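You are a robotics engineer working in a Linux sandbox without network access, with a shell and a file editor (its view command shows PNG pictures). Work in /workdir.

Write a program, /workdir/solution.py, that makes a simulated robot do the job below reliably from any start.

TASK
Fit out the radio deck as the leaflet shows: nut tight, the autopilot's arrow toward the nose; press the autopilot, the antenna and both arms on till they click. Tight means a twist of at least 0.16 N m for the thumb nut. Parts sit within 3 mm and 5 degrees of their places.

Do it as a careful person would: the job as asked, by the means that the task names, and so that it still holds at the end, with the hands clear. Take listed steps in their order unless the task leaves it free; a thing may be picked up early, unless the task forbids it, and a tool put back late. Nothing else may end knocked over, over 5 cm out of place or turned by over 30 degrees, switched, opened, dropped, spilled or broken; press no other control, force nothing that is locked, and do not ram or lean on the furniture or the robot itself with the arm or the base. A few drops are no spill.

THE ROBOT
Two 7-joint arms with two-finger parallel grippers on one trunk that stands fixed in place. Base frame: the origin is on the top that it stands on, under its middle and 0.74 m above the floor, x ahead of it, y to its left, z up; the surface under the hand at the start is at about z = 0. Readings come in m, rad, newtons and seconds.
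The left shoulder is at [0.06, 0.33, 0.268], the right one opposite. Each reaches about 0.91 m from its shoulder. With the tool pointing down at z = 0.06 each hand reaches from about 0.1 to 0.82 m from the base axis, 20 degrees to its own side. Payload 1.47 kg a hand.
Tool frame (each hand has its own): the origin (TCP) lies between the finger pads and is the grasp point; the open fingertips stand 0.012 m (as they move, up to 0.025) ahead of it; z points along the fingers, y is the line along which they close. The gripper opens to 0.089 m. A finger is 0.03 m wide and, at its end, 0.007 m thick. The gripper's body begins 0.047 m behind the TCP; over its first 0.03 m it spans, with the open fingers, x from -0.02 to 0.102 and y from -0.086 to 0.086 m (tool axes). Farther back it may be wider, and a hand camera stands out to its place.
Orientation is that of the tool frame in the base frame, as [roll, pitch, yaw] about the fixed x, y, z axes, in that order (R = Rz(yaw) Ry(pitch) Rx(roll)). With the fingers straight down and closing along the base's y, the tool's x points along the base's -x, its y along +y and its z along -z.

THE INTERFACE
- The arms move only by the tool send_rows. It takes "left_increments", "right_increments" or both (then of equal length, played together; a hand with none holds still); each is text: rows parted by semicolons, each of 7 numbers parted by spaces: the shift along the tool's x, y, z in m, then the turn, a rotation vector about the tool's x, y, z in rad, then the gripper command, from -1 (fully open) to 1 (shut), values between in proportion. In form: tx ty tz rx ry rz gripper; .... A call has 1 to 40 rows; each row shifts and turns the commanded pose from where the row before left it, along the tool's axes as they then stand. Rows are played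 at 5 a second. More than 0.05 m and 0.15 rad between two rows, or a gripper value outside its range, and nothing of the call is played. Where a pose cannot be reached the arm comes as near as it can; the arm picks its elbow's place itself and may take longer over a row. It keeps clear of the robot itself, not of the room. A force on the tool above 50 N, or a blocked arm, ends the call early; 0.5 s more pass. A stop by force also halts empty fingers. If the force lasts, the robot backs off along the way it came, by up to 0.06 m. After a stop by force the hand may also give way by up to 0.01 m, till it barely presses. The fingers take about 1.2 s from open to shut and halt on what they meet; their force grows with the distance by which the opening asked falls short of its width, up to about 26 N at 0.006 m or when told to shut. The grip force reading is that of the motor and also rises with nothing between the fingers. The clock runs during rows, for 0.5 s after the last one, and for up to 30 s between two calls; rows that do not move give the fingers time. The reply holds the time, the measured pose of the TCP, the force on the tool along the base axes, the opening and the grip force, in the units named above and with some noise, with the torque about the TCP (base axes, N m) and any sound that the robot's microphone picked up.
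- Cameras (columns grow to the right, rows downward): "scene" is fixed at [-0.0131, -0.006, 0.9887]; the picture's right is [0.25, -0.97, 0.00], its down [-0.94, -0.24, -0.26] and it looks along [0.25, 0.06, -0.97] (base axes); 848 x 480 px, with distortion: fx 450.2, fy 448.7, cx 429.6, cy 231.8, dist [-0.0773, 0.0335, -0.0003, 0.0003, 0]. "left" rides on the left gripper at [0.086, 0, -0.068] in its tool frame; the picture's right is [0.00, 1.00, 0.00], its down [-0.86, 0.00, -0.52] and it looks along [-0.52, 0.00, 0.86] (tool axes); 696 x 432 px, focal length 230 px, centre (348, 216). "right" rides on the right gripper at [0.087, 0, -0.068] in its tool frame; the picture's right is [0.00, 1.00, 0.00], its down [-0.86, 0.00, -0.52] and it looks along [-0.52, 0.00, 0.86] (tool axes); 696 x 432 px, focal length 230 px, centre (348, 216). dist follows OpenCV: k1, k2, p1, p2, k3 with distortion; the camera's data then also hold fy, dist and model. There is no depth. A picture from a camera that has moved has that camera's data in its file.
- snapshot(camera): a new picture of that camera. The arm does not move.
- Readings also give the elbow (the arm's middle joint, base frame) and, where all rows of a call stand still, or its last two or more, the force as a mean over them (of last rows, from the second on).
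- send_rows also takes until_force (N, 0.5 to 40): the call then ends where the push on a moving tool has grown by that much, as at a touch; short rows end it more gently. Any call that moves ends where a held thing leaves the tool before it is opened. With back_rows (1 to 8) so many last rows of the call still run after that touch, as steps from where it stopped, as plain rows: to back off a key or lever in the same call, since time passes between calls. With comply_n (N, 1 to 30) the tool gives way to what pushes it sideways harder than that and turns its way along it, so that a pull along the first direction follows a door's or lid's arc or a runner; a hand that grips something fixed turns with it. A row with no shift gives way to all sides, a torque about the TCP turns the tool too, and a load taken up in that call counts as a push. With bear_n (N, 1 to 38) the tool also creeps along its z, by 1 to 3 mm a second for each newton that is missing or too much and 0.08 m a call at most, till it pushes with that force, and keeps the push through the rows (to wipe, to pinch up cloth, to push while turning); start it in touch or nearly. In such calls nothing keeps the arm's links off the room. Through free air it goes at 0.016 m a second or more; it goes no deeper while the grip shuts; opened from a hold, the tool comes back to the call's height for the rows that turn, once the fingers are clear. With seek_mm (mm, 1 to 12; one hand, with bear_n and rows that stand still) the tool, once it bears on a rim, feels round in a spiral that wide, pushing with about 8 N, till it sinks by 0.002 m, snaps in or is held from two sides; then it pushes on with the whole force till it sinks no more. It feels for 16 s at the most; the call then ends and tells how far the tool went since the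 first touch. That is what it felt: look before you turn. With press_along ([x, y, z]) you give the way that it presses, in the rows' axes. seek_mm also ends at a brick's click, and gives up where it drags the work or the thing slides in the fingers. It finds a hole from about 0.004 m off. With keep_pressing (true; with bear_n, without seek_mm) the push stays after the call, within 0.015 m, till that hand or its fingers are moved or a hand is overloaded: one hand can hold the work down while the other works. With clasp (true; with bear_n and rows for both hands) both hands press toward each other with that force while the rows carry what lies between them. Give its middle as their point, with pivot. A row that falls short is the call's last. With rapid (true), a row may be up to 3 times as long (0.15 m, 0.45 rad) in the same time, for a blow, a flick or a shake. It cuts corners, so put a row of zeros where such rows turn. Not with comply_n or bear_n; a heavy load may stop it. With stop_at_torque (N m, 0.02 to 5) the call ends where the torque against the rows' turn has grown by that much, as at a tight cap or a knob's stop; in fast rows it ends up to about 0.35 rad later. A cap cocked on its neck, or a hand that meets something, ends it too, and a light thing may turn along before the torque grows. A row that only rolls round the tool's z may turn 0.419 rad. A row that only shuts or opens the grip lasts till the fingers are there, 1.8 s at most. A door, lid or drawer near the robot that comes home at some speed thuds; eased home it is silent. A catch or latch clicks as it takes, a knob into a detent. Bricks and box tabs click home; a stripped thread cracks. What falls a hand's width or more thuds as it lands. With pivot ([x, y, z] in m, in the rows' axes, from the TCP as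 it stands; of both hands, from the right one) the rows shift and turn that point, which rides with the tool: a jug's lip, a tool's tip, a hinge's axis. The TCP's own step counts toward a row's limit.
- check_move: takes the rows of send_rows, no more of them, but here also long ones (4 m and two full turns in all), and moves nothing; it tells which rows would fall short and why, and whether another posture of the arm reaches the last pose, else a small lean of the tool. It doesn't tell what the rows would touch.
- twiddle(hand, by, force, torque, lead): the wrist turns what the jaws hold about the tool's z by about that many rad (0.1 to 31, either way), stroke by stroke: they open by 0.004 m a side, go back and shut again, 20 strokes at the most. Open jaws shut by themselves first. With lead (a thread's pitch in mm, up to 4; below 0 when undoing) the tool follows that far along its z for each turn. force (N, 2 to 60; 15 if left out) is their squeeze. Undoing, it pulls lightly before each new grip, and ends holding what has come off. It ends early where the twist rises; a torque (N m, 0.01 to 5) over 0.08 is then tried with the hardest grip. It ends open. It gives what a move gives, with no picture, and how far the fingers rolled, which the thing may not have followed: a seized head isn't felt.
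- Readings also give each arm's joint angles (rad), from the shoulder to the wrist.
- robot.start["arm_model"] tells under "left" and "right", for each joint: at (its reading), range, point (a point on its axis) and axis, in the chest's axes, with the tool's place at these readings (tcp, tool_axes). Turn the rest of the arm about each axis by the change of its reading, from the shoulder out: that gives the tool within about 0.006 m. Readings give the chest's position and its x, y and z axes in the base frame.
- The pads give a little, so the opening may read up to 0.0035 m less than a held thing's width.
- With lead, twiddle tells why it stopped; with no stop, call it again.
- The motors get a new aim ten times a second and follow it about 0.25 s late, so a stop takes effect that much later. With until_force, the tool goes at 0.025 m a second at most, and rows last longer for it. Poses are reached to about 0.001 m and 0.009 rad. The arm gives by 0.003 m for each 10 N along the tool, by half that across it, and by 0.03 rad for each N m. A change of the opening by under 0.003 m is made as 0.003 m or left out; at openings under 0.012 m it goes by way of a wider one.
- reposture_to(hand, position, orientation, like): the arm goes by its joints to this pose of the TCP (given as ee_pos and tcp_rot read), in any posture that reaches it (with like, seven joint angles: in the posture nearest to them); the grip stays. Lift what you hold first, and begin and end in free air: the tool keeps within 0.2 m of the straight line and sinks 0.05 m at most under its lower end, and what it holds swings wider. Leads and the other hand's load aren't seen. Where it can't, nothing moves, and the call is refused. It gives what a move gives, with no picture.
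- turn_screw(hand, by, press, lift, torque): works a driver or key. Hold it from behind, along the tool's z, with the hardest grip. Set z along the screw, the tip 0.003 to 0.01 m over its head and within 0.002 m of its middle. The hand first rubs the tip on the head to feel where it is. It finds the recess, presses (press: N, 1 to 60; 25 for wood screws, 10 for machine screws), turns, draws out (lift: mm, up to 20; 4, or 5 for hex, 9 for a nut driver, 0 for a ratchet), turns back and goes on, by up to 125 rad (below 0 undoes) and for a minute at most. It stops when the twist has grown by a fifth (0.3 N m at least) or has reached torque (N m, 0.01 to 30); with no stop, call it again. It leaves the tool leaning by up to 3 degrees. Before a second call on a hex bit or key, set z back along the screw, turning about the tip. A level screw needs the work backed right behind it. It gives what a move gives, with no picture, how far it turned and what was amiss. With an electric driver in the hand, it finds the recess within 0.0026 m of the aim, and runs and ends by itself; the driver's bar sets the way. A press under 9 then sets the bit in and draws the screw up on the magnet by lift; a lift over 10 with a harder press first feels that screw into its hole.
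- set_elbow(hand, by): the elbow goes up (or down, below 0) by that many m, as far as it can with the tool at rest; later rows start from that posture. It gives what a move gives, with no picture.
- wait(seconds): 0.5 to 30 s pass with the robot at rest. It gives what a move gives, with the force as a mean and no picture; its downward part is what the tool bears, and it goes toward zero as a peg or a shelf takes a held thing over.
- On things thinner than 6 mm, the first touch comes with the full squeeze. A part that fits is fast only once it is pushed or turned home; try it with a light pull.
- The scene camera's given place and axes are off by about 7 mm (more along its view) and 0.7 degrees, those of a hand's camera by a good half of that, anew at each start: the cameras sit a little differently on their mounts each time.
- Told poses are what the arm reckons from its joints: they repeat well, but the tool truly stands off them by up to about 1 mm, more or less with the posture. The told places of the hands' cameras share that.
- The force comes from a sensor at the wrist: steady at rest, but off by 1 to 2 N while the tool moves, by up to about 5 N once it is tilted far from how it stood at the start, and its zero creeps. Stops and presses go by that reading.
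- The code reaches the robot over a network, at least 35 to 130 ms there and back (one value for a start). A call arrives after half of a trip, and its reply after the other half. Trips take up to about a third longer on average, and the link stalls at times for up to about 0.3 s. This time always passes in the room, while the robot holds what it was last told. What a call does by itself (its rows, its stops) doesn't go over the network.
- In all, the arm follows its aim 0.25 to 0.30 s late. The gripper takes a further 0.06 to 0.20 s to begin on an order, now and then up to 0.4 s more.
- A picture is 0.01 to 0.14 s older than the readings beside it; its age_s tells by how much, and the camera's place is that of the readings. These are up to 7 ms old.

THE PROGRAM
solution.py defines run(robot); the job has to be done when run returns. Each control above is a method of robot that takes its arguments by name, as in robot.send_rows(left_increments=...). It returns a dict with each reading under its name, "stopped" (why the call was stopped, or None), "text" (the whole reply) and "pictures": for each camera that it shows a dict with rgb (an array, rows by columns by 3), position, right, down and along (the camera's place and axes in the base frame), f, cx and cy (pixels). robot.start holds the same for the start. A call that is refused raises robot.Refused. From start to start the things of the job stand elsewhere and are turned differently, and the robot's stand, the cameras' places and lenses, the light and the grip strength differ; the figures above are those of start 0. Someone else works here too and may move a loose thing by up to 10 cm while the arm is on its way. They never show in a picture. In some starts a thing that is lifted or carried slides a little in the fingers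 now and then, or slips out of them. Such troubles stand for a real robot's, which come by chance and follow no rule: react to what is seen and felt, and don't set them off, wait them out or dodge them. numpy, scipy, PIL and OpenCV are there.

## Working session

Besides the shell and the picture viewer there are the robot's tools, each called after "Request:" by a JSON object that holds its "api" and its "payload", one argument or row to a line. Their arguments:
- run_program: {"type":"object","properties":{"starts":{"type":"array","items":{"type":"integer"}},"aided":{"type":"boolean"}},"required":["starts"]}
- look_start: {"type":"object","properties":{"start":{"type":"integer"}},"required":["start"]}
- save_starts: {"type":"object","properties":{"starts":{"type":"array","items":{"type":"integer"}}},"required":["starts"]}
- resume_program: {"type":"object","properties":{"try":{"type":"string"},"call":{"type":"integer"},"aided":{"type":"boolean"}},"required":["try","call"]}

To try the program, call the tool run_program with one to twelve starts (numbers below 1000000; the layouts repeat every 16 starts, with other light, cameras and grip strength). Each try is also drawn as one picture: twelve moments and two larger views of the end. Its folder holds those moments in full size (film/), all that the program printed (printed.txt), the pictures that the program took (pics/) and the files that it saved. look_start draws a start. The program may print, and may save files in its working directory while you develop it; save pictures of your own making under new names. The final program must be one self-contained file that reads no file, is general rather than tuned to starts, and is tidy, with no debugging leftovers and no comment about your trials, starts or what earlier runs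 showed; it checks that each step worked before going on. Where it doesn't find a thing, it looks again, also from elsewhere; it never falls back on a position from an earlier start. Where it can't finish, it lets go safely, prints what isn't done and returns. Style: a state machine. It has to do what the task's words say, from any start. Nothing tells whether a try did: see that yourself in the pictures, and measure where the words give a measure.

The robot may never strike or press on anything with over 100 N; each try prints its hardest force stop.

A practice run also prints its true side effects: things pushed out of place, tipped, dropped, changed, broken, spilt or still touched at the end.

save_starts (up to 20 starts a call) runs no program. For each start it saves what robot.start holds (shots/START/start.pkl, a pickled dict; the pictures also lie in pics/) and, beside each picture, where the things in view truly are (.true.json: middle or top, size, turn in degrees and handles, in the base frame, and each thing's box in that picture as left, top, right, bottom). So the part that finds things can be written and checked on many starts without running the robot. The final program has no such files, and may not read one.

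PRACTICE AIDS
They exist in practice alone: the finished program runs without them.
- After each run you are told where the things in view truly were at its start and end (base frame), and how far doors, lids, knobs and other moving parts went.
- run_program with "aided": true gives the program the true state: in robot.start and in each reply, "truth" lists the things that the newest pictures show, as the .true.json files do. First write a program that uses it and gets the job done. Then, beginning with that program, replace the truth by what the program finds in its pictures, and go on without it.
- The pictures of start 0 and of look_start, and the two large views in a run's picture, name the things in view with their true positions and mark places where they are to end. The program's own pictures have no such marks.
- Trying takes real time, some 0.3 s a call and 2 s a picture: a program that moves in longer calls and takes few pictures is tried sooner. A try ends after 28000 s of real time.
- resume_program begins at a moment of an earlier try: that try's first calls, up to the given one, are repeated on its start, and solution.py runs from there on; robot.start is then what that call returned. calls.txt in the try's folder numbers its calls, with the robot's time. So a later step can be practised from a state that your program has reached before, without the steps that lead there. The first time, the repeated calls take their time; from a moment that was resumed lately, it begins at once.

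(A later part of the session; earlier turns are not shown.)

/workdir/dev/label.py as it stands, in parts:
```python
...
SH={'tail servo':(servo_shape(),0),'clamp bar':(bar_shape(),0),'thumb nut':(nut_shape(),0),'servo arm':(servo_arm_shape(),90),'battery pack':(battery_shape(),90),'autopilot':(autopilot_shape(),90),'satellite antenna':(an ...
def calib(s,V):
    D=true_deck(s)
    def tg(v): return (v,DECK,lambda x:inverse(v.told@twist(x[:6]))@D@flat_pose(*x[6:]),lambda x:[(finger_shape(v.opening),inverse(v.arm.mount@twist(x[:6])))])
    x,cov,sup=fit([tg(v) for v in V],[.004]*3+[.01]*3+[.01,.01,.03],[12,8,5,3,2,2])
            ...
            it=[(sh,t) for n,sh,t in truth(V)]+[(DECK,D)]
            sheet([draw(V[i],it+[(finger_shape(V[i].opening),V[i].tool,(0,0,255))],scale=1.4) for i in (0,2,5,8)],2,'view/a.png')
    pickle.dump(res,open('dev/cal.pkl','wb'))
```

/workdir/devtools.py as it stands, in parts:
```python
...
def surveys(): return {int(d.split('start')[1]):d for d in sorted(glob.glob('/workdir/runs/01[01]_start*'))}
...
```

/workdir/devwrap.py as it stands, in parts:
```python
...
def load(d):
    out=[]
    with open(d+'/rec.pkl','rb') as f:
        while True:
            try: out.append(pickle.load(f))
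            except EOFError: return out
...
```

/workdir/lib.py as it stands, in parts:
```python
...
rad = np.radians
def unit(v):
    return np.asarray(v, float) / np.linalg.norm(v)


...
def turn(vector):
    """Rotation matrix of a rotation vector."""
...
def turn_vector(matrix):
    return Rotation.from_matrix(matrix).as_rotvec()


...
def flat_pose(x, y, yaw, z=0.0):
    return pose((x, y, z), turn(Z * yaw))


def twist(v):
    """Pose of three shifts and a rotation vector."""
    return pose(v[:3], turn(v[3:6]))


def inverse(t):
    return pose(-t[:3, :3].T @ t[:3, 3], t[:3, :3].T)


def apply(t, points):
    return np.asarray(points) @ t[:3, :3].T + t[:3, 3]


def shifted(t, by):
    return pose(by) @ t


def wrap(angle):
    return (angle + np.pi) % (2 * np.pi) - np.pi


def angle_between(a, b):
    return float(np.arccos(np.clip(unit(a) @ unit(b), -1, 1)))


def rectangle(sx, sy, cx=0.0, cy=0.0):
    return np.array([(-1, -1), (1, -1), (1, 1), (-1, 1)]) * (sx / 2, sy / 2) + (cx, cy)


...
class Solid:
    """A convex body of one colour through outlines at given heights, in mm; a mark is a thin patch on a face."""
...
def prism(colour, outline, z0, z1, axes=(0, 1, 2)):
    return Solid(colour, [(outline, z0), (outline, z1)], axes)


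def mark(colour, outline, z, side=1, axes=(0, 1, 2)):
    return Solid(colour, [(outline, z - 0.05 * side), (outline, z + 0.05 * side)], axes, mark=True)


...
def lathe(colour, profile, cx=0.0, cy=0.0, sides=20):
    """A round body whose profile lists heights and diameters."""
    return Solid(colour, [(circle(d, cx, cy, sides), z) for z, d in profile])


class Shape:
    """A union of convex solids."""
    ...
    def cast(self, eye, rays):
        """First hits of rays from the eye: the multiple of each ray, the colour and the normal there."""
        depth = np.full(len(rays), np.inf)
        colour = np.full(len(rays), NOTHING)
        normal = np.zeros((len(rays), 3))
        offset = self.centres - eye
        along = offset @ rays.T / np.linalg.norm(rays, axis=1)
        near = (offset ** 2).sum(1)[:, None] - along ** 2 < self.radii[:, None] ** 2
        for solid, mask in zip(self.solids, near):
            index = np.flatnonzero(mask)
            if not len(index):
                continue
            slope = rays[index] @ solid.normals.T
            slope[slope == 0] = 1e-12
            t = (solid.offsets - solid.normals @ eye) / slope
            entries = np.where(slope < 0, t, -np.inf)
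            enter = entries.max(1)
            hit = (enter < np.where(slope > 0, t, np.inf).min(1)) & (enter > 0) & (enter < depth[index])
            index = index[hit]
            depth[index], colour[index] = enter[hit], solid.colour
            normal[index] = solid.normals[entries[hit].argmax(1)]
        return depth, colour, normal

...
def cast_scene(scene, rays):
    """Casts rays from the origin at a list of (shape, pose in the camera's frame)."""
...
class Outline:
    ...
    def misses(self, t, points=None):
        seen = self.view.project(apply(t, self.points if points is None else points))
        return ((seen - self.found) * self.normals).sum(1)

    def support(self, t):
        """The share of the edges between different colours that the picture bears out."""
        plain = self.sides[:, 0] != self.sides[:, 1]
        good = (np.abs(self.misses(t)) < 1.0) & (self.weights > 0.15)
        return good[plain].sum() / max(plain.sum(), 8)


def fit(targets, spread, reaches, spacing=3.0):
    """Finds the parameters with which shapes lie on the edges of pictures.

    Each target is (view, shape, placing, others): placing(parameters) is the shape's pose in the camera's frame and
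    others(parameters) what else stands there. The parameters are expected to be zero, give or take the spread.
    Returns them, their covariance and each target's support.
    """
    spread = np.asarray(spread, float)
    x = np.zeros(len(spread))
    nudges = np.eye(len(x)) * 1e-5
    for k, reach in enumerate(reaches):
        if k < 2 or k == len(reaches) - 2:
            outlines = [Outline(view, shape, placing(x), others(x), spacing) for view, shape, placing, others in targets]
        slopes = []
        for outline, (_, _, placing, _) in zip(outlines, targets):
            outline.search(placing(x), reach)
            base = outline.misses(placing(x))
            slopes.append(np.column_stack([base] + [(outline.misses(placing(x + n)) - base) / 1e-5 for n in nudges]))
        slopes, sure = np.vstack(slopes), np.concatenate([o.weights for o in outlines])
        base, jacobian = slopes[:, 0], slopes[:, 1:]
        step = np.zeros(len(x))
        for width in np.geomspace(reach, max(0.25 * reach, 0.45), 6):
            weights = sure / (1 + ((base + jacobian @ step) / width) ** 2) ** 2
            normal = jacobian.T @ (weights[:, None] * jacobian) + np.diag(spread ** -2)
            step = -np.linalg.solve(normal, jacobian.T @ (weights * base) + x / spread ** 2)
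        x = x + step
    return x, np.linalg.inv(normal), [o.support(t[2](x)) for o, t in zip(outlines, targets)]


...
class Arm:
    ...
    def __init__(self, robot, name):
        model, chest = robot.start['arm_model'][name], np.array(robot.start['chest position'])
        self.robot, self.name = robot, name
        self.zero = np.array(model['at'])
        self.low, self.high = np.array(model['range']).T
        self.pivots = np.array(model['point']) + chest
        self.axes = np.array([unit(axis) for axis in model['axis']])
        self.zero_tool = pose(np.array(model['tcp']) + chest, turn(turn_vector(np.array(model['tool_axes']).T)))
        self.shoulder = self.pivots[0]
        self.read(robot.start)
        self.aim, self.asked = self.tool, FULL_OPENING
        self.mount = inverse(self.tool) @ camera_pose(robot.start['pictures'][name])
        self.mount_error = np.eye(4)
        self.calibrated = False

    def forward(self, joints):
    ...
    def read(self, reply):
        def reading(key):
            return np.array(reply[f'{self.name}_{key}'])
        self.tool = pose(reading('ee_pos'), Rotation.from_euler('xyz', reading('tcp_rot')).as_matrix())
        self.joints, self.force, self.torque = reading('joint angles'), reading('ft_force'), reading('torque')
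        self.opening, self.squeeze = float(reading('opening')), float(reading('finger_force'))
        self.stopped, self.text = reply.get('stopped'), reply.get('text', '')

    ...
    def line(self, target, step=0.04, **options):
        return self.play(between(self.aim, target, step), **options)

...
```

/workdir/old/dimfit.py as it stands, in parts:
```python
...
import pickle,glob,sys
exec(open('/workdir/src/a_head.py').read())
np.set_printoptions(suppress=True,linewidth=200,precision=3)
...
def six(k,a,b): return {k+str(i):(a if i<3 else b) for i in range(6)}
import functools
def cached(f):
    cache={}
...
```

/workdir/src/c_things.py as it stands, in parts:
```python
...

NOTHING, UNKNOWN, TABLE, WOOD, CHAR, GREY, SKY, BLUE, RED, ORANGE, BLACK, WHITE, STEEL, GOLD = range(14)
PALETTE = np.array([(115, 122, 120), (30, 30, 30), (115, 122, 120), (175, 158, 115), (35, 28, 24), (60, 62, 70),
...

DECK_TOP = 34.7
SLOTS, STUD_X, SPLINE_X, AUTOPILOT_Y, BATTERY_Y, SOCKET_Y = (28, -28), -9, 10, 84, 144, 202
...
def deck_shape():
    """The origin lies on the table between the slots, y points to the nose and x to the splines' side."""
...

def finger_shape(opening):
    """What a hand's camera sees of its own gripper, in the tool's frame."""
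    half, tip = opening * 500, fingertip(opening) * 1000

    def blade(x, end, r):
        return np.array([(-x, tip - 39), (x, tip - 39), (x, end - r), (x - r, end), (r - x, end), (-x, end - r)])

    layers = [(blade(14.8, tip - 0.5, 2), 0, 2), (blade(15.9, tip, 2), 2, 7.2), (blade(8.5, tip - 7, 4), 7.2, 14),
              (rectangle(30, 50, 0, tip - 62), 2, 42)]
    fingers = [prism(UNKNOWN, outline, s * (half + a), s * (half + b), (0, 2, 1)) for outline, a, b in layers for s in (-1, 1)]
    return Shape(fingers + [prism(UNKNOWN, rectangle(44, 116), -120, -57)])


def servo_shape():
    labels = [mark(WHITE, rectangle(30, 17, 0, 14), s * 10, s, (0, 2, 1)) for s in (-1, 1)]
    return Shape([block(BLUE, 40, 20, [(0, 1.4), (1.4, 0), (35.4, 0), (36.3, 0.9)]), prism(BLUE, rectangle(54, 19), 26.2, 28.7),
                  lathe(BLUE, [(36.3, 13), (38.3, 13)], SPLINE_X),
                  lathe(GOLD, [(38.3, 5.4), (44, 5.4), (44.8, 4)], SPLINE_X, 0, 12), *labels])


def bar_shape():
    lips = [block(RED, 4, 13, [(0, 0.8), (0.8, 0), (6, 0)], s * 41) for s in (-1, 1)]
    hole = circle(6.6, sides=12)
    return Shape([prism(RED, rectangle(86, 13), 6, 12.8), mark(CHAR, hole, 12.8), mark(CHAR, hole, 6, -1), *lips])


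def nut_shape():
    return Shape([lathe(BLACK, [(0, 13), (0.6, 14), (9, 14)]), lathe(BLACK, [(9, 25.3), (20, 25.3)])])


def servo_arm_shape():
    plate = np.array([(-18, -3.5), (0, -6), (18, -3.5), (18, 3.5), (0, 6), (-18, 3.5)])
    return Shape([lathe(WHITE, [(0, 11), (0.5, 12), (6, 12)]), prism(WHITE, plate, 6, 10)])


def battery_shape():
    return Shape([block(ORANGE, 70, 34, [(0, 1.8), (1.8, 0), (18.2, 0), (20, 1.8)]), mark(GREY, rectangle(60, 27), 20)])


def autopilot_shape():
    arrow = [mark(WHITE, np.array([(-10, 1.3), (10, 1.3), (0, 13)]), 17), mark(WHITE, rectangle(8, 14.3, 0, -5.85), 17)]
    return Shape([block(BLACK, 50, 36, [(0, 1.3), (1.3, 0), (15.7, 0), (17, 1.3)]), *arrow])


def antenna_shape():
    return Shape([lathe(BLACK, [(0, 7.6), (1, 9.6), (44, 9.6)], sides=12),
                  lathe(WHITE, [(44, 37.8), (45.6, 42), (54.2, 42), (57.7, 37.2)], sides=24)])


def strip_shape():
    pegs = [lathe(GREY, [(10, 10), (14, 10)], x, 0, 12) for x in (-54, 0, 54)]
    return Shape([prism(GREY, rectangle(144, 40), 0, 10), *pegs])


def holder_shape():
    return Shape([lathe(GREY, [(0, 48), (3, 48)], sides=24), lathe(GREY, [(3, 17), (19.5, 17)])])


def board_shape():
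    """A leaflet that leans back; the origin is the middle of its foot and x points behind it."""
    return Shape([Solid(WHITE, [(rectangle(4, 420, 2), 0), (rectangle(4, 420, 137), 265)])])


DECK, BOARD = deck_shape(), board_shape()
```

View /workdir/view/a.png

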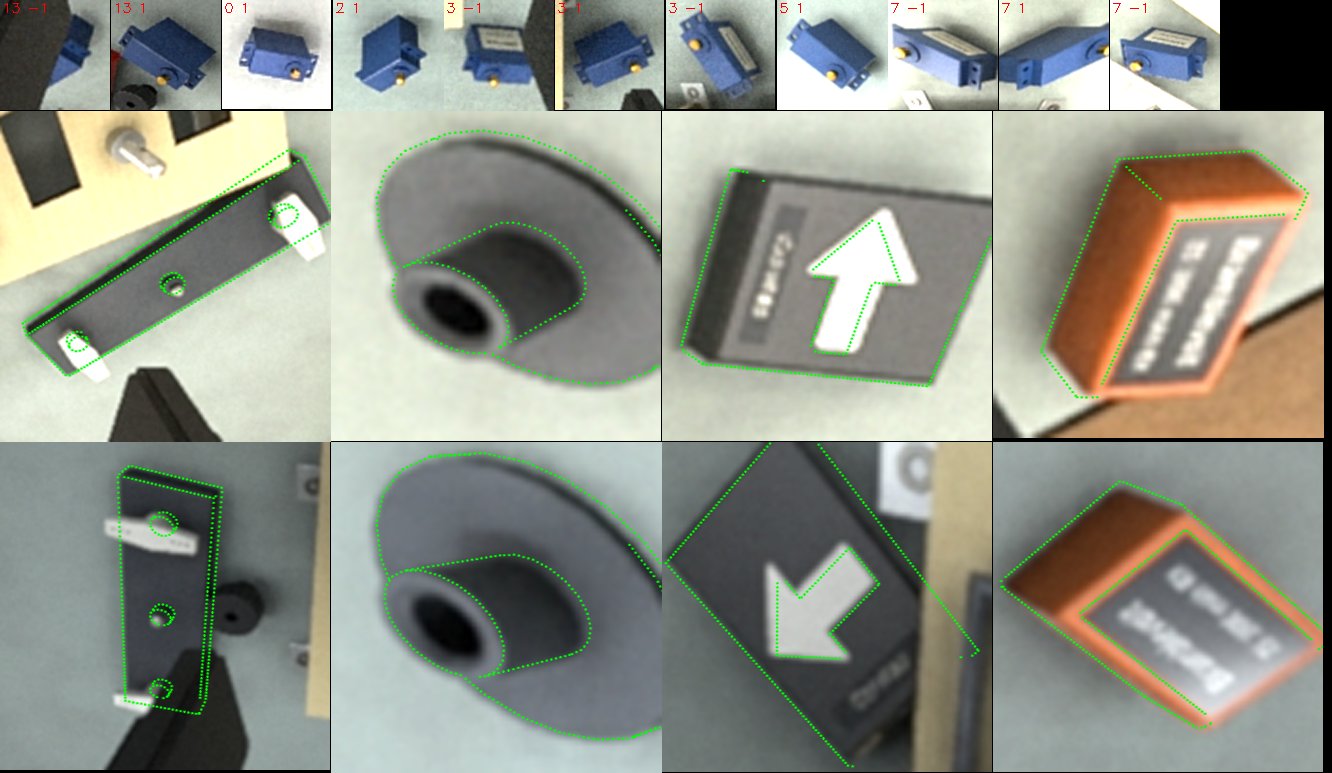

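```bash
cd /workdir && python - <<'E'
p='src/c_things.py'; s=open(p).read()
s=s.replace("""    labels = [mark(WHITE, rectangle(30, 17, 0, 14), s * 10, s, (0, 2, 1)) for s in (-1, 1)]
""","""    label = mark(WHITE, rectangle(30, 17, 0, 14), -10, -1, (0, 2, 1))
""").replace("SPLINE_X, 0, 12), *labels])","SPLINE_X, 0, 12), label])")
s=s.replace("np.array([(-10, 1.3), (10, 1.3), (0, 13)]), 17), mark(WHITE, rectangle(8, 14.3, 0, -5.85), 17)]","np.array([(-11.3, 1.5), (11.3, 1.5), (0, 14.5)]), 17), mark(WHITE, rectangle(9, 15, 0, -6), 17)]")
s=s.replace("""[(10, 10), (14, 10)], x, 0, 12) for x in (-54, 0, 54)]
    return Shape([prism(GREY, rectangle(144, 40), 0, 10), *pegs])""","""[(8, 9), (13.9, 9)], x, 0, 12) for x in (-54, 0, 54)]
    return Shape([prism(GREY, rectangle(144, 40), 0, 8), *pegs])""")
s=s.replace("Shape([Solid(WHITE, [(rectangle(4, 420, 2)","Shape([Solid(PAPER, [(rectangle(4, 420, 2)")
a=s.index("NOTHING, UNKNOWN"); b=s.index("DECK_TOP = ")
s=s[:a]+'''# Each colour is told relative to the table's, in logarithms: brightness, red against blue and green against magenta.
NOTHING, UNKNOWN, TABLE, BROWN, PAPER, WOOD, CHAR, GREY, SKY, BLUE, RED, ORANGE, BLACK, WHITE, STEEL, GOLD = range(16)
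TONES = np.array([  # mean, spread
    [(0, 0, 0), (9, 9, 9)], [(-1, 0, 0), (9, 9, 9)],
    [(-0.05, 0, 0), (0.22, 0.022, 0.01)], [(-0.3, 0.56, 0), (0.15, 0.05, 0.02)],
    [(0.25, 0.09, -0.03), (0.22, 0.03, 0.015)], [(0.15, 0.34, 0.04), (0.2, 0.045, 0.018)],
    [(-1.2, 0.15, 0), (0.4, 0.18, 0.04)], [(-0.65, -0.03, -0.05), (0.32, 0.04, 0.017)],
    [(-0.55, -0.85, -0.03), (0.2, 0.13, 0.035)], [(-0.75, -0.6, -0.1), (0.35, 0.17, 0.03)],
    [(-0.75, 1.15, -0.47), (0.4, 0.33, 0.11)], [(-0.45, 0.85, -0.08), (0.45, 0.27, 0.045)],
    [(-0.95, 0.01, -0.04), (0.38, 0.04, 0.02)], [(0.28, 0.055, -0.032), (0.28, 0.035, 0.015)],
    [(-0.05, 0.13, -0.02), (0.3, 0.09, 0.025)], [(-0.25, 0.65, 0.1), (0.4, 0.3, 0.1)]])
TONE_OF_LOGS = np.array([(1 / 3, 1, -0.5), (1 / 3, 0, 1), (1 / 3, -1, -0.5)], np.float32)
PALETTE = 125 * np.exp(TONES[:, 0] @ np.linalg.inv(TONE_OF_LOGS))

'''+s[b:]
s=s.replace("""DECK, BOARD = deck_shape(), board_shape()
""",'''class Kind:
    """A sort of thing.

    downs are the directions that can point down while it lies still, and turns tells how often it looks the same in a
    turn about its z. A pinch is two opposite flats for the jaws: the axis across them, their middle and the size of
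    the box that they span.
    """

    def __init__(self, name, shape, colour, turns=1, downs=(), pinches=(), count=1):
        self.name, self.shape, self.colour, self.count = name, shape, colour, count
        self.symmetries = [flat_pose(0, 0, 2 * np.pi * k / turns) for k in range(turns)]
        self.round = turns > 2
        self.rests = [self.rest(down) for down in [(0, 0, -1), *downs]]
        self.pinches = [(axis, np.array(middle) / 1000, np.array(size) / 1000) for axis, middle, size in pinches]
        self.skin = shape.skin(shape.radius / 7)
        points, _, colours = self.skin
        self.anchor = points[colours == colour].mean(0)

    def rest(self, down):
        """The pose in which the thing lies on the table with that direction down."""
        across = np.cross(down, -Z)
        axes = turn((unit(across) if across.any() else Y) * angle_between(down, -Z))
        return pose(-Z * (self.shape.corners @ axes[2]).min(), axes)


class Thing:
    """One thing of a kind, where it was last seen (None while that is unknown)."""

    def __init__(self, kind, place=None):
        self.kind, self.shape, self.pose = kind, kind.shape, place


BOX_FACES = [(0, 1, 0), (0, -1, 0), (1, 0, 0), (-1, 0, 0), (0, 0, 1)]
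DECK = Kind('deck', deck_shape(), WOOD)
BOARD = Kind('leaflet', board_shape(), PAPER)
STRIP = Kind('peg strip', strip_shape(), GREY, 2)
HOLDER = Kind('antenna holder', holder_shape(), GREY, 24)
SERVO = Kind('servo', servo_shape(), BLUE, 1, [(0, 1, 0), (0, -1, 0), (25, 0, -7), (-25, 0, -7), (-8.5, 0, 27)],
             [(1, (0, 0, 18.4), (38, 20, 34)), (0, (0, 0, 27.45), (54, 18, 2))], count=2)
BAR = Kind('clamp bar', bar_shape(), RED, 2, [(0, 1, 0), (1, 0, 0), (0, 0, 1)],
           [(1, (0, 0, 9.4), (84, 13, 6)), (2, (0, 0, 9.4), (76, 12, 6.8))])
NUT = Kind('thumb nut', nut_shape(), BLACK, 24, [(1, 0, 0), (9, 0, -5.3), (0, 0, 1)], [(1, (0, 0, 14.5), (2, 25.3, 10))])
SERVO_ARM = Kind('servo arm', servo_arm_shape(), WHITE, 2, [(0, 0, 1), (0.14, 1, 0), (-0.14, 1, 0)],
                 [(1, (0, 0, 5.2), (2, 12, 9.2)), (0, (0, 0, 8), (36, 6.5, 3.5))], count=2)
SERVO_ARM.rests.insert(0, pose((0, 0, 0.014)))
BATTERY = Kind('battery', battery_shape(), ORANGE, 2, BOX_FACES[::2],
               [(1, (0, 0, 10), (68, 34, 16.4)), (0, (0, 0, 10), (70, 32, 16.4))])
AUTOPILOT = Kind('autopilot', autopilot_shape(), BLACK, 1, BOX_FACES,
                 [(1, (0, 0, 8.5), (48, 36, 14.4)), (0, (0, 0, 8.5), (50, 34, 14.4))])
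ANTENNA = Kind('antenna', antenna_shape(), WHITE, 24, [(1, 0, 0), (45, 0, -16.8), (0, 0, 1)], [(1, (0, 0, 49.9), (2, 42, 8.6))])
LOOSE = [STRIP, BATTERY, BAR, SERVO, ANTENNA, AUTOPILOT, HOLDER, SERVO_ARM, NUT]
''')
open(p,'w').write(s)

p='src/b_geom.py'; s=open(p).read()
s=s.replace('''        offset = self.centres - eye
        along = offset @ rays.T / np.linalg.norm(rays, axis=1)
        near = (offset ** 2).sum(1)[:, None] - along ** 2 < self.radii[:, None] ** 2
        for solid, mask in zip(self.solids, near):
            index = np.flatnonzero(mask)
''','''        directions = rays / np.sqrt((rays ** 2).sum(1))[:, None]

        def passing(index, centre, radius):
            return index[directions[index] @ (centre - eye) > np.sqrt(max(((centre - eye) ** 2).sum() - radius ** 2, 0)) - radius * (
                np.linalg.norm(centre - eye) < radius)]

        near = passing(np.arange(len(rays)), self.middle, self.radius)
        for solid, centre, radius in zip(self.solids, self.centres, self.radii):
            index = passing(near, centre, radius)
''')
s=s.replace('''        def passing(index, centre, radius):
            return index[directions[index] @ (centre - eye) > np.sqrt(max(((centre - eye) ** 2).sum() - radius ** 2, 0)) - radius * (
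                np.linalg.norm(centre - eye) < radius)]
''','''        def passing(index, centre, radius):
            tangent = ((centre - eye) ** 2).sum() - radius ** 2
            return index[directions[index] @ (centre - eye) > np.sqrt(tangent)] if tangent > 0 else index
''')
s=s.rstrip('\n')+'''

    def skin(self, spacing):
        """Evenly spread points on the outside, with their normals (as long as the area that each stands for) and colours."""
        low, high = self.corners.min(0), self.corners.max(0)
        counts = np.maximum(np.round((high - low) / spacing), 2).astype(int)
        cell, pieces = (high - low) / counts, []
        for axis in range(3):
            lines = [[self.middle[k]] if k == axis else low[k] + cell[k] * (np.arange(counts[k]) + 0.5) for k in range(3)]
            grid = np.stack(np.meshgrid(*lines), -1).reshape(-1, 3)
            for side in (-50, 50):
                eye = self.middle + side * np.eye(3)[axis]
                depth, colour, normal = self.cast(eye, grid - eye)
                hit = np.isfinite(depth) & (np.abs(normal).argmax(1) == axis)
                area = cell.prod() / cell[axis] / np.abs(normal[hit, axis])
                pieces.append((eye + depth[hit, None] * (grid[hit] - eye), normal[hit] * area[:, None], colour[hit]))
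        return [np.concatenate(column) for column in zip(*pieces)]

    @functools.cached_property
    def cloud(self):
        """Points on the faces and edges, dense enough to keep a finger out."""
        spacing = 0.015 if self.radius > 0.2 else 0.004
        lines = [np.linspace(a, b, int(2 * np.linalg.norm(b - a) / spacing) + 2)
                 for s in self.solids if not s.mark for a, b in s.edges[:, :2]]
        points = np.vstack([self.skin(spacing)[0], *lines])
        return points[np.unique(np.round(points / (0.35 * spacing)), axis=0, return_index=True)[1]]
'''
open(p,'w').write(s)
p='src/a_head.py'; s=open(p).read(); open(p,'w').write('import functools\n'+s)

p='src/e_edges.py'; s=open(p).read()
s=s.replace('''    def support(self, t):
        """The share of the edges between different colours that the picture bears out."""
        plain = self.sides[:, 0] != self.sides[:, 1]
        good = (np.abs(self.misses(t)) < 1.0) & (self.weights > 0.15)
        return good[plain].sum() / max(plain.sum(), 8)
''','''    def support(self, t):
        """How many points on the edges between different colours the picture bears out, and how many there are."""
        plain = self.sides[:, 0] != self.sides[:, 1]
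        good = (np.abs(self.misses(t)) < 1.0) & (self.weights > 0.15)
        return good[plain].sum(), plain.sum()
''')
s=s.replace("    Returns them, their covariance and each target's support.","    Returns them, their covariance and each target's support (good points, all points).")
s=s.replace("return x, np.linalg.inv(normal), [o.support(t[2](x)) for o, t in zip(outlines, targets)]","return x, np.linalg.inv(normal), np.array([o.support(t[2](x)) for o, t in zip(outlines, targets)])")
open(p,'w').write(s)

p='src/f_arm.py'; s=open(p).read()
s=s.replace("        self.calibrated = False\n","        self.calibrated, self.table_tone = False, None\n"); open(p,'w').write(s)
E
cat > src/d_view.py <<'E'
# ---------------------------------------------------------------- pictures

def camera_pose(picture):
    return pose(picture['position'], turn(turn_vector(np.c_[picture['right'], picture['down'], picture['along']])))


class View:
    """A picture of a hand's camera, and what is known to stand in it."""

    def __init__(self, picture, arm):
        self.rgb = picture['rgb'].astype(np.float32)
        self.f, self.centre = picture['f'], np.array([picture['cx'], picture['cy']]) - 0.5
        self.told, self.arm, self.gripper = camera_pose(picture), arm, gripper_shape(arm.opening)
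        self.tool = self.told @ inverse(arm.mount)
        grey = self.rgb.mean(2)
        self.size = np.array(grey.shape[::-1])
        self.grain = max(0.6, 1.5 * np.median(np.abs(grey - cv2.blur(grey, (3, 3)))))
        self.coarse_rays = self.rays(np.mgrid[0:self.size[1]:2, 0:self.size[0]:2][::-1].reshape(2, -1).T + 0.5)
        self.expect([])
        self.likeness = self.compare_colours()

    @property
    def pose(self):
        return self.told @ self.arm.mount_error

    def project(self, points):
        return points[..., :2] / np.maximum(points[..., 2:], 1e-3) * self.f + self.centre

    def rays(self, pixels):
        return np.c_[(pixels - self.centre) / self.f, np.ones(len(pixels))]

    def inside(self, pixels, margin):
        return ((pixels > margin) & (pixels < self.size - 1 - margin)).all(-1)

    def sample(self, pixels):
        return cv2.remap(self.rgb, pixels.astype(np.float32), None, cv2.INTER_CUBIC, borderMode=cv2.BORDER_REPLICATE)

    def compare_colours(self):
        """For each colour and pixel, 1 where no other colour fits better, falling to 0."""
        smooth = cv2.GaussianBlur(self.rgb, (0, 0), 0.7) + 8
        tones = np.log(smooth) @ TONE_OF_LOGS
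        ground = apply(self.pose, self.coarse_rays * np.minimum(self.depth, 9)[:, None])
        bench = (self.backdrop == TABLE) & (np.abs(ground[:, 0] - 0.28) < 0.2) & (np.abs(ground[:, 1] - 0.2) < 0.5)
        samples = tones[::2, ::2].reshape(-1, 3)[bench]
        table = np.median(samples, 0) if self.arm.table_tone is None else self.arm.table_tone
        for _ in range(3):
            alike = samples[(np.abs(samples - table) < (0.6, 0.04, 0.02)).all(1)]
            table = np.median(alike, 0) if len(alike) > 1000 else table
        if self.arm.table_tone is None:
            self.arm.table_tone = table
        noise = np.array([0, 0.5, 0.4], np.float32) * np.float32(self.grain) / smooth.mean(2, keepdims=True)
        odds = []
        for mean, spread in TONES[TABLE:].astype(np.float32):
            variance = spread ** 2 + noise ** 2
            distance = ((tones - (table + mean)) ** 2 / variance) @ np.ones(3, np.float32)
            odds.append(-3.5 * np.log1p(distance / 4) - 0.5 * np.log(variance[..., 0] * variance[..., 1] * variance[..., 2]))
        odds = np.array(odds)
        likeness = np.clip(1.15 + (odds - np.maximum(odds.max(0), 2)) / 3.5, 0, 1)
        return np.concatenate([np.zeros_like(likeness[:2]), likeness]).astype(np.float16)

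    def expect(self, things):
        """Lets the picture's backdrop be the table, the gripper and these things."""
        sink = -self.coarse_rays @ self.pose[2, :3]
        self.depth = np.where(sink > 1e-3, self.pose[2, 3] / np.maximum(sink, 1e-3), np.inf)
        self.backdrop = np.where(sink > 1e-3, TABLE, NOTHING)
        self.scene = []
        self.add(self.gripper, self.tool)
        for thing in things:
            self.add(thing.shape, thing.pose)

    def add(self, shape, place):
        t = inverse(self.pose) @ place
        depth, colour, _ = shape.cast(inverse(t)[:3, 3], self.coarse_rays @ t[:3, :3])
        nearer = depth < self.depth
        if nearer.any():
            self.depth[nearer], self.backdrop[nearer] = depth[nearer], colour[nearer]
            self.scene.append((shape, t))

    def behind(self, points):
        """For points in the camera's frame: their pixels, the backdrop's colour there and whether they are in sight."""
        pixels = self.project(points)
        column, row = np.moveaxis(np.clip(pixels + 0.5, 0, self.size - 1).astype(int), -1, 0)
        cell = row // 2 * (self.size[0] // 2) + column // 2
        in_sight = self.inside(pixels, 1) & (points[..., 2] > 0.02) & (points[..., 2] * 0.98 - 0.002 < self.depth[cell])
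        return row, column, self.backdrop[cell], in_sight

    def evidence(self, points, colours):
        """How much better these colours explain the picture at the points than the backdrop does, and what is in sight."""
        row, column, backdrop, in_sight = self.behind(points)
        rival = np.maximum(self.likeness[backdrop, row, column].astype(np.float32), 0.35)
        return (self.likeness[colours, row, column] - rival) * in_sight, in_sight

    def rate(self, skin, places):
        """The evidence, in pixels, for a thing with this skin at each of the places."""
        points, normals, colours = skin
        t = (inverse(self.pose) @ places).astype(np.float32)
        axes = t[:, :3, :3].transpose(0, 2, 1)
        seen = points.astype(np.float32) @ axes + t[:, None, :3, 3]
        area = -np.einsum('nmk,nmk->nm', normals.astype(np.float32) @ axes, seen) / np.maximum(seen[..., 2], 0.02) ** 3
        return (self.evidence(seen, colours)[0] * np.maximum(area, 0)).sum(1) * self.f ** 2

    def weigh(self, shape, place):
        """The same, pixel by pixel, for one place; also how many pixels are in sight and how many there could be."""
        t = inverse(self.pose) @ place
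        corners = self.project(apply(t, shape.corners))
        low, high = np.maximum(corners.min(0), -100), np.minimum(corners.max(0), self.size + 100)
        if (high <= low).any() or apply(t, shape.middle)[2] < 0.03:
            return np.zeros(3)
        stride = int(np.sqrt((high - low).prod() / 4000)) + 1
        rays = self.rays(np.mgrid[int(low[0]):high[0] + 1:stride, int(low[1]):high[1] + 1:stride].reshape(2, -1).T)
        depth, colour, _ = cast_scene([(shape, t)], rays)
        hit = np.isfinite(depth)
        gain, in_sight = self.evidence(rays[hit] * depth[hit, None], colour[hit])
        return np.array([gain.sum(), in_sight.sum(), hit.sum()]) * stride ** 2
E
sed -i 's/def finger_shape/def gripper_shape/' src/c_things.py; sed -i 's/finger_shape(v.opening)/v.gripper/g; s/finger_shape(V\[i\].opening)/V[i].gripper/' dev/label.py
cat > src/g_find.py <<'E'
# ---------------------------------------------------------------- finding things

class Sighting:
    """A pose of a thing, fitted to pictures, and how well they bear it out."""

    def __init__(self, kind, place, views, spread=(0.006, 0.006, 0.0004, 0.003, 0.003, 0.15), reaches=(4, 2.5, 2)):
        about = pose(apply(place, kind.shape.middle))

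        def moved(x):
            return about @ twist(x) @ inverse(about) @ place

        def target(view):
            from_base = inverse(view.pose)
            return view, kind.shape, lambda x: from_base @ moved(x), lambda x: view.scene

        x, self.covariance, support = fit([target(view) for view in views], spread, reaches, 2 + 20 * kind.shape.radius)
        self.pose = moved(x)
        good, edges = support.sum(0)
        gain, self.pixels, whole = sum(view.weigh(kind.shape, self.pose) for view in views)
        self.support, self.agreement = good / max(edges, 12), gain / max(self.pixels, 30)
        self.share = self.pixels / max(whole, 1)
        self.score = gain + 2 * (good - 0.6 * edges)
        self.sound = self.support > 0.55 and self.agreement > 0.25


def grid(*lines):
    return np.stack(np.meshgrid(*lines, indexing='ij'), -1).reshape(-1, len(lines))


def flat_poses(rows):
    """Poses on the table for rows of x, y and yaw."""
    t = np.tile(np.eye(4), (len(rows), 1, 1))
    t[:, :2, 3] = rows[:, :2]
    t[:, 0, 0] = t[:, 1, 1] = np.cos(rows[:, 2])
    t[:, 1, 0] = np.sin(rows[:, 2])
    t[:, 0, 1] = -t[:, 1, 0]
    return t


def climb(kind, rest, row, steps, views):
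    """Improves the x, y and yaw of a resting thing by the colours alone; returns the evidence and the pose."""
    for shrink in (0.5, 0.25):
        rows = row + grid(*[(-1, 0, 1)] * 3) * steps * shrink
        scores = sum(view.rate(kind.skin, flat_poses(rows) @ rest) for view in views)
        row = rows[scores.argmax()]
    return scores.max(), flat_poses(row[None])[0] @ rest


def best_views(views, spot, radius, count=3):
    """The pictures that show most of the surroundings of a spot."""
    ring = np.array(spot) + grid((-0.5, 0, 0.5), (-0.5, 0, 0.5), [0]) * radius
    worth = []
    for view in views:
        seen = apply(inverse(view.pose), ring)
        worth.append(view.behind(seen)[3].mean() ** 2 / (seen[4] ** 2).sum())
    return [views[k] for k in np.argsort(worth)[::-1][:count] if worth[k] > 0.15 * max(worth)]


def seeds(kind, views, zone, count):
    """Spots within the zone (lowest and highest x and y) where the pictures have much of the kind's unexplained colour."""
    xs, ys = (np.arange(low, high, 0.002) for low, high in np.transpose(zone))
    height = np.clip(apply(kind.rests[0], kind.anchor)[2], 0.01, 0.022)
    points, total, weight = grid(xs, ys, [height]), 0, 1e-6
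    for view in views:
        seen = apply(inverse(view.pose), points)
        gain, in_sight = view.evidence(seen, kind.colour)
        nearness = in_sight / (seen ** 2).sum(1)
        total, weight = total + np.maximum(gain, 0) * nearness, weight + nearness
    blur = np.clip(kind.shape.radius / 3, 0.004, 0.012) / 0.002
    amount = ndimage.gaussian_filter((total / weight).reshape(len(xs), len(ys)), blur)
    peaks = np.flatnonzero((amount == ndimage.maximum_filter(amount, int(4 * blur))) & (amount > 0.04))
    return points[peaks[np.argsort(-amount.ravel()[peaks])[:count]]]


def search_at(kind, spot, views, levels=(0,)):
    """The best sighting of a thing of this kind that lies still near the spot, on any side and on any of the levels."""
    views = best_views(views, spot, kind.shape.radius)
    if not views:
        return None
    step = min(kind.shape.radius / 4, 0.012)
    steps, finalists = np.array([step, step, rad(15)]), []
    for level in levels:
        for rest in kind.rests:
            rest = shifted(rest, Z * level - apply(rest, kind.anchor) * (1, 1, 0))
            arc = 360 // len(kind.symmetries) if abs(rest[2, 2]) > 0.99 else 360
            rows = grid(*[np.arange(-2, 3)] * 2, np.arange(arc // 15)) * steps + (*spot[:2], 0)
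            scores = sum(view.rate(kind.skin, flat_poses(rows) @ rest) for view in views)
            best = rows[scores.argmax()]
            finalists.append(climb(kind, rest, best, steps, views))
            if arc == 360:
                other = rows[np.where(np.cos(rows[:, 2] - best[2]) < -0.5, scores, -np.inf).argmax()]
                finalists.append(climb(kind, rest, other, steps, views))
    finalists = sorted(((sum(view.weigh(kind.shape, place)[0] for view in views), place) for _, place in finalists),
                       key=lambda entry: -entry[0])
    sightings = [Sighting(kind, place, views) for gain, place in finalists[:4] if gain > max(0.7 * finalists[0][0], 0)]
    return max(sightings, key=lambda sighting: sighting.score, default=None)


def search(kind, views, zone, count=4, levels=(0,)):
    """The best sound sighting of a thing of this kind within the zone."""
    sightings = [search_at(kind, spot, views, levels) for spot in seeds(kind, views, zone, count)]
    for s in sightings: s and note(kind.name, 'at', s.pose[:3, 3], f'up {s.pose[2, 2]:.2f} score {s.score:.0f} agree {s.agreement:.2f} support {s.support:.2f} px {s.pixels:.0f} share {s.share:.2f}')  #dev
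    return max((s for s in sightings if s and s.sound), key=lambda s: s.support * s.agreement, default=None)


def find_standing(kind, views, xs, ys, yaws):
    """The best pose of a large upright thing among these places and turns, with the evidence for it."""
    rows = grid(xs, ys, yaws)
    scores = sum(np.concatenate([view.rate(kind.skin, flat_poses(piece)) for piece in np.array_split(rows, 20)])
                 for view in views)
    steps = np.array([line[1] - line[0] for line in (xs, ys, yaws)])
    return climb(kind, np.eye(4), rows[scores.argmax()], steps, views)
def note(*a): pass  #dev
E
cat >> src/c_things.py <<'E'


def stand_shape(shoulders):
    """The arms' bases and the camera's mast."""
    solids = [lathe(UNKNOWN, [(0, 70), (900, 70)], sides=12), lathe(UNKNOWN, [(0, 120), (45, 120)], sides=12)]
    for x, y, z in np.array(shoulders) * 1000:
        solids += [lathe(UNKNOWN, [(0, 130), (15, 130)], x, y, 12), lathe(UNKNOWN, [(0, 100), (z, 100)], x, y, 12)]
    return Shape(solids)
E
python build.py && cat > dev/t_find.py <<'E'
from label import *
import lib
cal=pickle.load(open('dev/cal.pkl','rb')); S=surveys()
NM={'peg strip':'peg strip','antenna holder':'antenna holder','servo':'tail servo','battery':'battery pack','antenna':'satellite antenna'}
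verbose=len(sys.argv)>2
if verbose: lib.note=lambda *a:print('    ',*a)
for s in map(int,sys.argv[1].split(',')):
    t0=time.time(); arms,V=views(S[s]); t1=time.time()
    stand=Thing(Kind('stand',stand_shape([a.shoulder for a in arms.values()]),UNKNOWN),np.eye(4))
    sc,D=find_standing(DECK,V[:1],np.arange(0.2,0.5,0.015),np.arange(-0.2,0.6,0.015),rad(np.arange(-24,25,6)))
    t2=time.time(); print('START',s,'deck',round(sc),((inverse(cal[s][1])@D)[:2,3]*1000).round(),round(np.degrees(np.arctan2(D[1,0],D[0,0])),1))
    arms['left'].mount_error=twist(cal[s][0][:6]); D=cal[s][1]
    things=[stand,Thing(DECK,D)]
    for v in V: v.expect(things)
    TT={(t['name'],tuple(t['centre'])):t for v in V for t in v.truth if 'centre' in t}
    for k in range(3):
        sc,B=find_standing(BOARD,[V[0],V[7],V[8]],D[0,3]+np.arange(0.1,0.3,0.015),D[1,3]+np.arange(-0.7,0.9,0.04),rad([-8,0,8]))
        sg=Sighting(BOARD,B,[V[0],V[7],V[8]],(0.01,0.02,0.0004,0.003,0.003,0.05),(12,8,5,3))
        print('  board',round(sc),apply(B,(.0965,0,0))[:2].round(3),apply(sg.pose,(.0965,0,0))[:2].round(3),round(np.degrees(np.arctan2(sg.pose[1,0],sg.pose[0,0])),1),round(sg.support,2),round(sg.agreement,2),[(c[:2],t['yaw']+90) for (n,c),t in TT.items() if n=='radio deck leaflet'] if k==0 else '')
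        things.append(Thing(BOARD,sg.pose))
        for v in V: v.add(BOARD.shape,sg.pose)
    t3=time.time()
    zone=[(0.04,D[1,3]-0.29),(D[0,3]+0.25,D[1,3]+0.42)]
    for kind in LOOSE:
        for _ in range(kind.count):
            g=search(kind,V,zone)
            if g is None: print('  ',kind.name,'NOT FOUND'); continue
            for v in V: v.add(kind.shape,g.pose)
            things.append(Thing(kind,g.pose))
            c=apply(g.pose,kind.shape.middle); tr=min([t for (n,_),t in TT.items() if n==NM.get(kind.name,kind.name)],key=lambda t:np.linalg.norm(t['centre']-c))
            e=(c-tr['centre'])*1000; tilt=np.degrees(np.arccos(g.pose[2,2].clip(-1,1))); dy=wrap(np.arctan2(g.pose[1,0],g.pose[0,0])-rad(tr['yaw']+SH[tr['name']][1])); n=len(kind.symmetries)
            dy=0 if n>2 else np.degrees(wrap(dy*n)/n)
            bad=np.abs(e).max()>2.5 or abs(tilt-tr['tilt'])>6 or abs(dy)>5
            if bad or verbose or g.support<0.75 or g.agreement<0.4: print('  ',kind.name,'BAD' if bad else '',e.round(1),f'tilt {tilt:.0f}/{tr["tilt"]} dyaw {dy:.1f} sup {g.support:.2f} agr {g.agreement:.2f}')
    print('  time',np.round([t1-t0,t2-t1,t3-t2,time.time()-t3],1))
    pickle.dump([(t.kind.name,t.pose) for t in things],open(f'dev/found{s}.pkl','wb'))
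E
./py dev/t_find.py 13 v
```

```text
START 13 deck 4575 [-0. -4.] 0.0
  board 85764 [0.584 0.467] [0.581 0.475] -1.1 0.81 0.43 [((0.58, 0.475), -1.0)]
  board 31577 [ 0.58  -0.123] [ 0.574 -0.126] -7.8 0.2 0.3 
  board 16780 [0.587 0.914] [0.582 0.911] -9.0 0.24 0.15 
     peg strip at [0.1956 0.3971 0.0002] up 1.00 score 8802 agree 0.46 support 0.92 px 18692 share 1.00
     peg strip at [0.197  0.3943 0.0002] up 1.00 score 8402 agree 0.45 support 0.80 px 18568 share 1.00
   peg strip BAD [ 0.6  0.1 -2.8] tilt 0/0 dyaw -0.1 sup 0.92 agr 0.46
     battery at [0.2125 0.5457 0.0001] up 1.00 score 2018 agree 0.43 support 0.94 px 4499 share 0.90
   battery  [0.5 0.7 0.1] tilt 0/0 dyaw -0.4 sup 0.94 agr 0.43
     clamp bar at [ 0.1499  0.1968 -0.    ] up 1.00 score 583 agree 0.26 support 0.73 px 2107 share 1.00
   clamp bar  [ 0.9  0.8 -0.6] tilt 0/0 dyaw -0.4 sup 0.73 agr 0.26
     servo at [ 0.1858  0.2844 -0.0003] up 1.00 score 2315 agree 0.60 support 0.96 px 3650 share 0.99
     servo at [0.3497 0.1905 0.0002] up 1.00 score 1742 agree 0.58 support 0.89 px 2835 share 1.00
     servo at [0.425  0.0292 0.0403] up -0.95 score 2001 agree 0.63 support 0.27 px 3339 share 1.00
   servo  [0.8 0.4 0.1] tilt 0/0 dyaw -0.5 sup 0.96 agr 0.60
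     servo at [0.3497 0.1905 0.0002] up 1.00 score 1742 agree 0.58 support 0.89 px 2835 share 1.00
     servo at [0.425  0.0292 0.0403] up -0.95 score 2001 agree 0.63 support 0.27 px 3339 share 1.00
   servo  [0.7 0.5 0.6] tilt 0/0 dyaw -0.2 sup 0.89 agr 0.58
     antenna at [ 0.1178  0.3437 -0.    ] up 1.00 score 5817 agree 0.58 support 0.25 px 10043 share 0.99
     antenna at [0.0485 0.3256 0.0042] up 0.35 score 425 agree 0.64 support 0.00 px 669 share 0.70
     antenna at [0.4354 0.4386 0.0213] up 0.00 score 2326 agree 0.44 support 0.99 px 4820 share 1.00
     antenna at [0.4459 0.0459 0.0042] up 0.35 score 606 agree 0.25 support 0.47 px 2552 share 1.00
   antenna  [1.4 0.1 0.3] tilt 90/90 dyaw 0.0 sup 0.99 agr 0.44
     autopilot at [0.3023 0.6396 0.0001] up 1.00 score 2557 agree 0.43 support 1.00 px 5570 share 0.99
     autopilot at [ 0.1043  0.3122 -0.    ] up 1.00 score 631 agree 0.21 support 0.41 px 3120 share 0.70
   autopilot  [ 0.3  0.6 -0.4] tilt 0/0 dyaw 0.0 sup 1.00 agr 0.43
     antenna holder at [0.4031 0.6357 0.0011] up 1.00 score 3967 agree 0.57 support 1.00 px 6602 share 1.00
     antenna holder at [ 0.0995  0.3092 -0.    ] up 1.00 score 199 agree 0.22 support 0.69 px 893 share 0.26
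     antenna holder at [0.0973 0.3093 0.    ] up 1.00 score 522 agree 0.29 support 0.82 px 1749 share 0.25
   antenna holder  [1.1 0.7 0.9] tilt 0/0 dyaw 0.0 sup 1.00 agr 0.57
     servo arm at [0.1071 0.341  0.014 ] up 1.00 score 1356 agree 0.65 support 0.00 px 2086 share 1.00
     servo arm at [0.1102 0.3162 0.014 ] up 1.00 score 1398 agree 0.65 support 0.00 px 2153 share 1.00
     servo arm at [0.0519 0.2745 0.014 ] up 1.00 score 126 agree 0.63 support 0.00 px 200 share 0.97
     servo arm at [0.1708 0.4451 0.0144] up 1.00 score 975 agree 0.60 support 0.90 px 1510 share 1.00
   servo arm  [0.8 0.1 0.4] tilt 0/0 dyaw -0.5 sup 0.90 agr 0.60
     servo arm at [0.1071 0.341  0.014 ] up 1.00 score 1356 agree 0.65 support 0.00 px 2086 share 1.00
     servo arm at [0.1102 0.3162 0.014 ] up 1.00 score 1398 agree 0.65 support 0.00 px 2153 share 1.00
     servo arm at [0.0519 0.2745 0.014 ] up 1.00 score 126 agree 0.63 support 0.00 px 200 share 0.97
     servo arm at [0.2211 0.3498 0.0143] up 1.00 score 870 agree 0.59 support 0.86 px 1375 share 1.00
   servo arm  [1.1 0.8 0.3] tilt 0/0 dyaw -0.5 sup 0.86 agr 0.59
     thumb nut at [ 0.1769  0.2151 -0.0001] up 1.00 score 665 agree 0.59 support 0.86 px 1066 share 1.00
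     thumb nut at [ 0.1046  0.2928 -0.    ] up 1.00 score 184 agree 0.29 support 0.42 px 637 share 0.98
     thumb nut at [0.4126 0.069  0.0128] up 0.00 score 177 agree 0.21 support 0.53 px 912 share 1.00
     thumb nut at [0.3851 0.4011 0.0128] up 0.00 score 268 agree 0.19 support 0.46 px 1482 share 0.92
   thumb nut  [ 0.9  1.1 -0.1] tilt 0/0 dyaw 0.0 sup 0.86 agr 0.59
  time [ 1.5  0.2  1.1 10.2]
```

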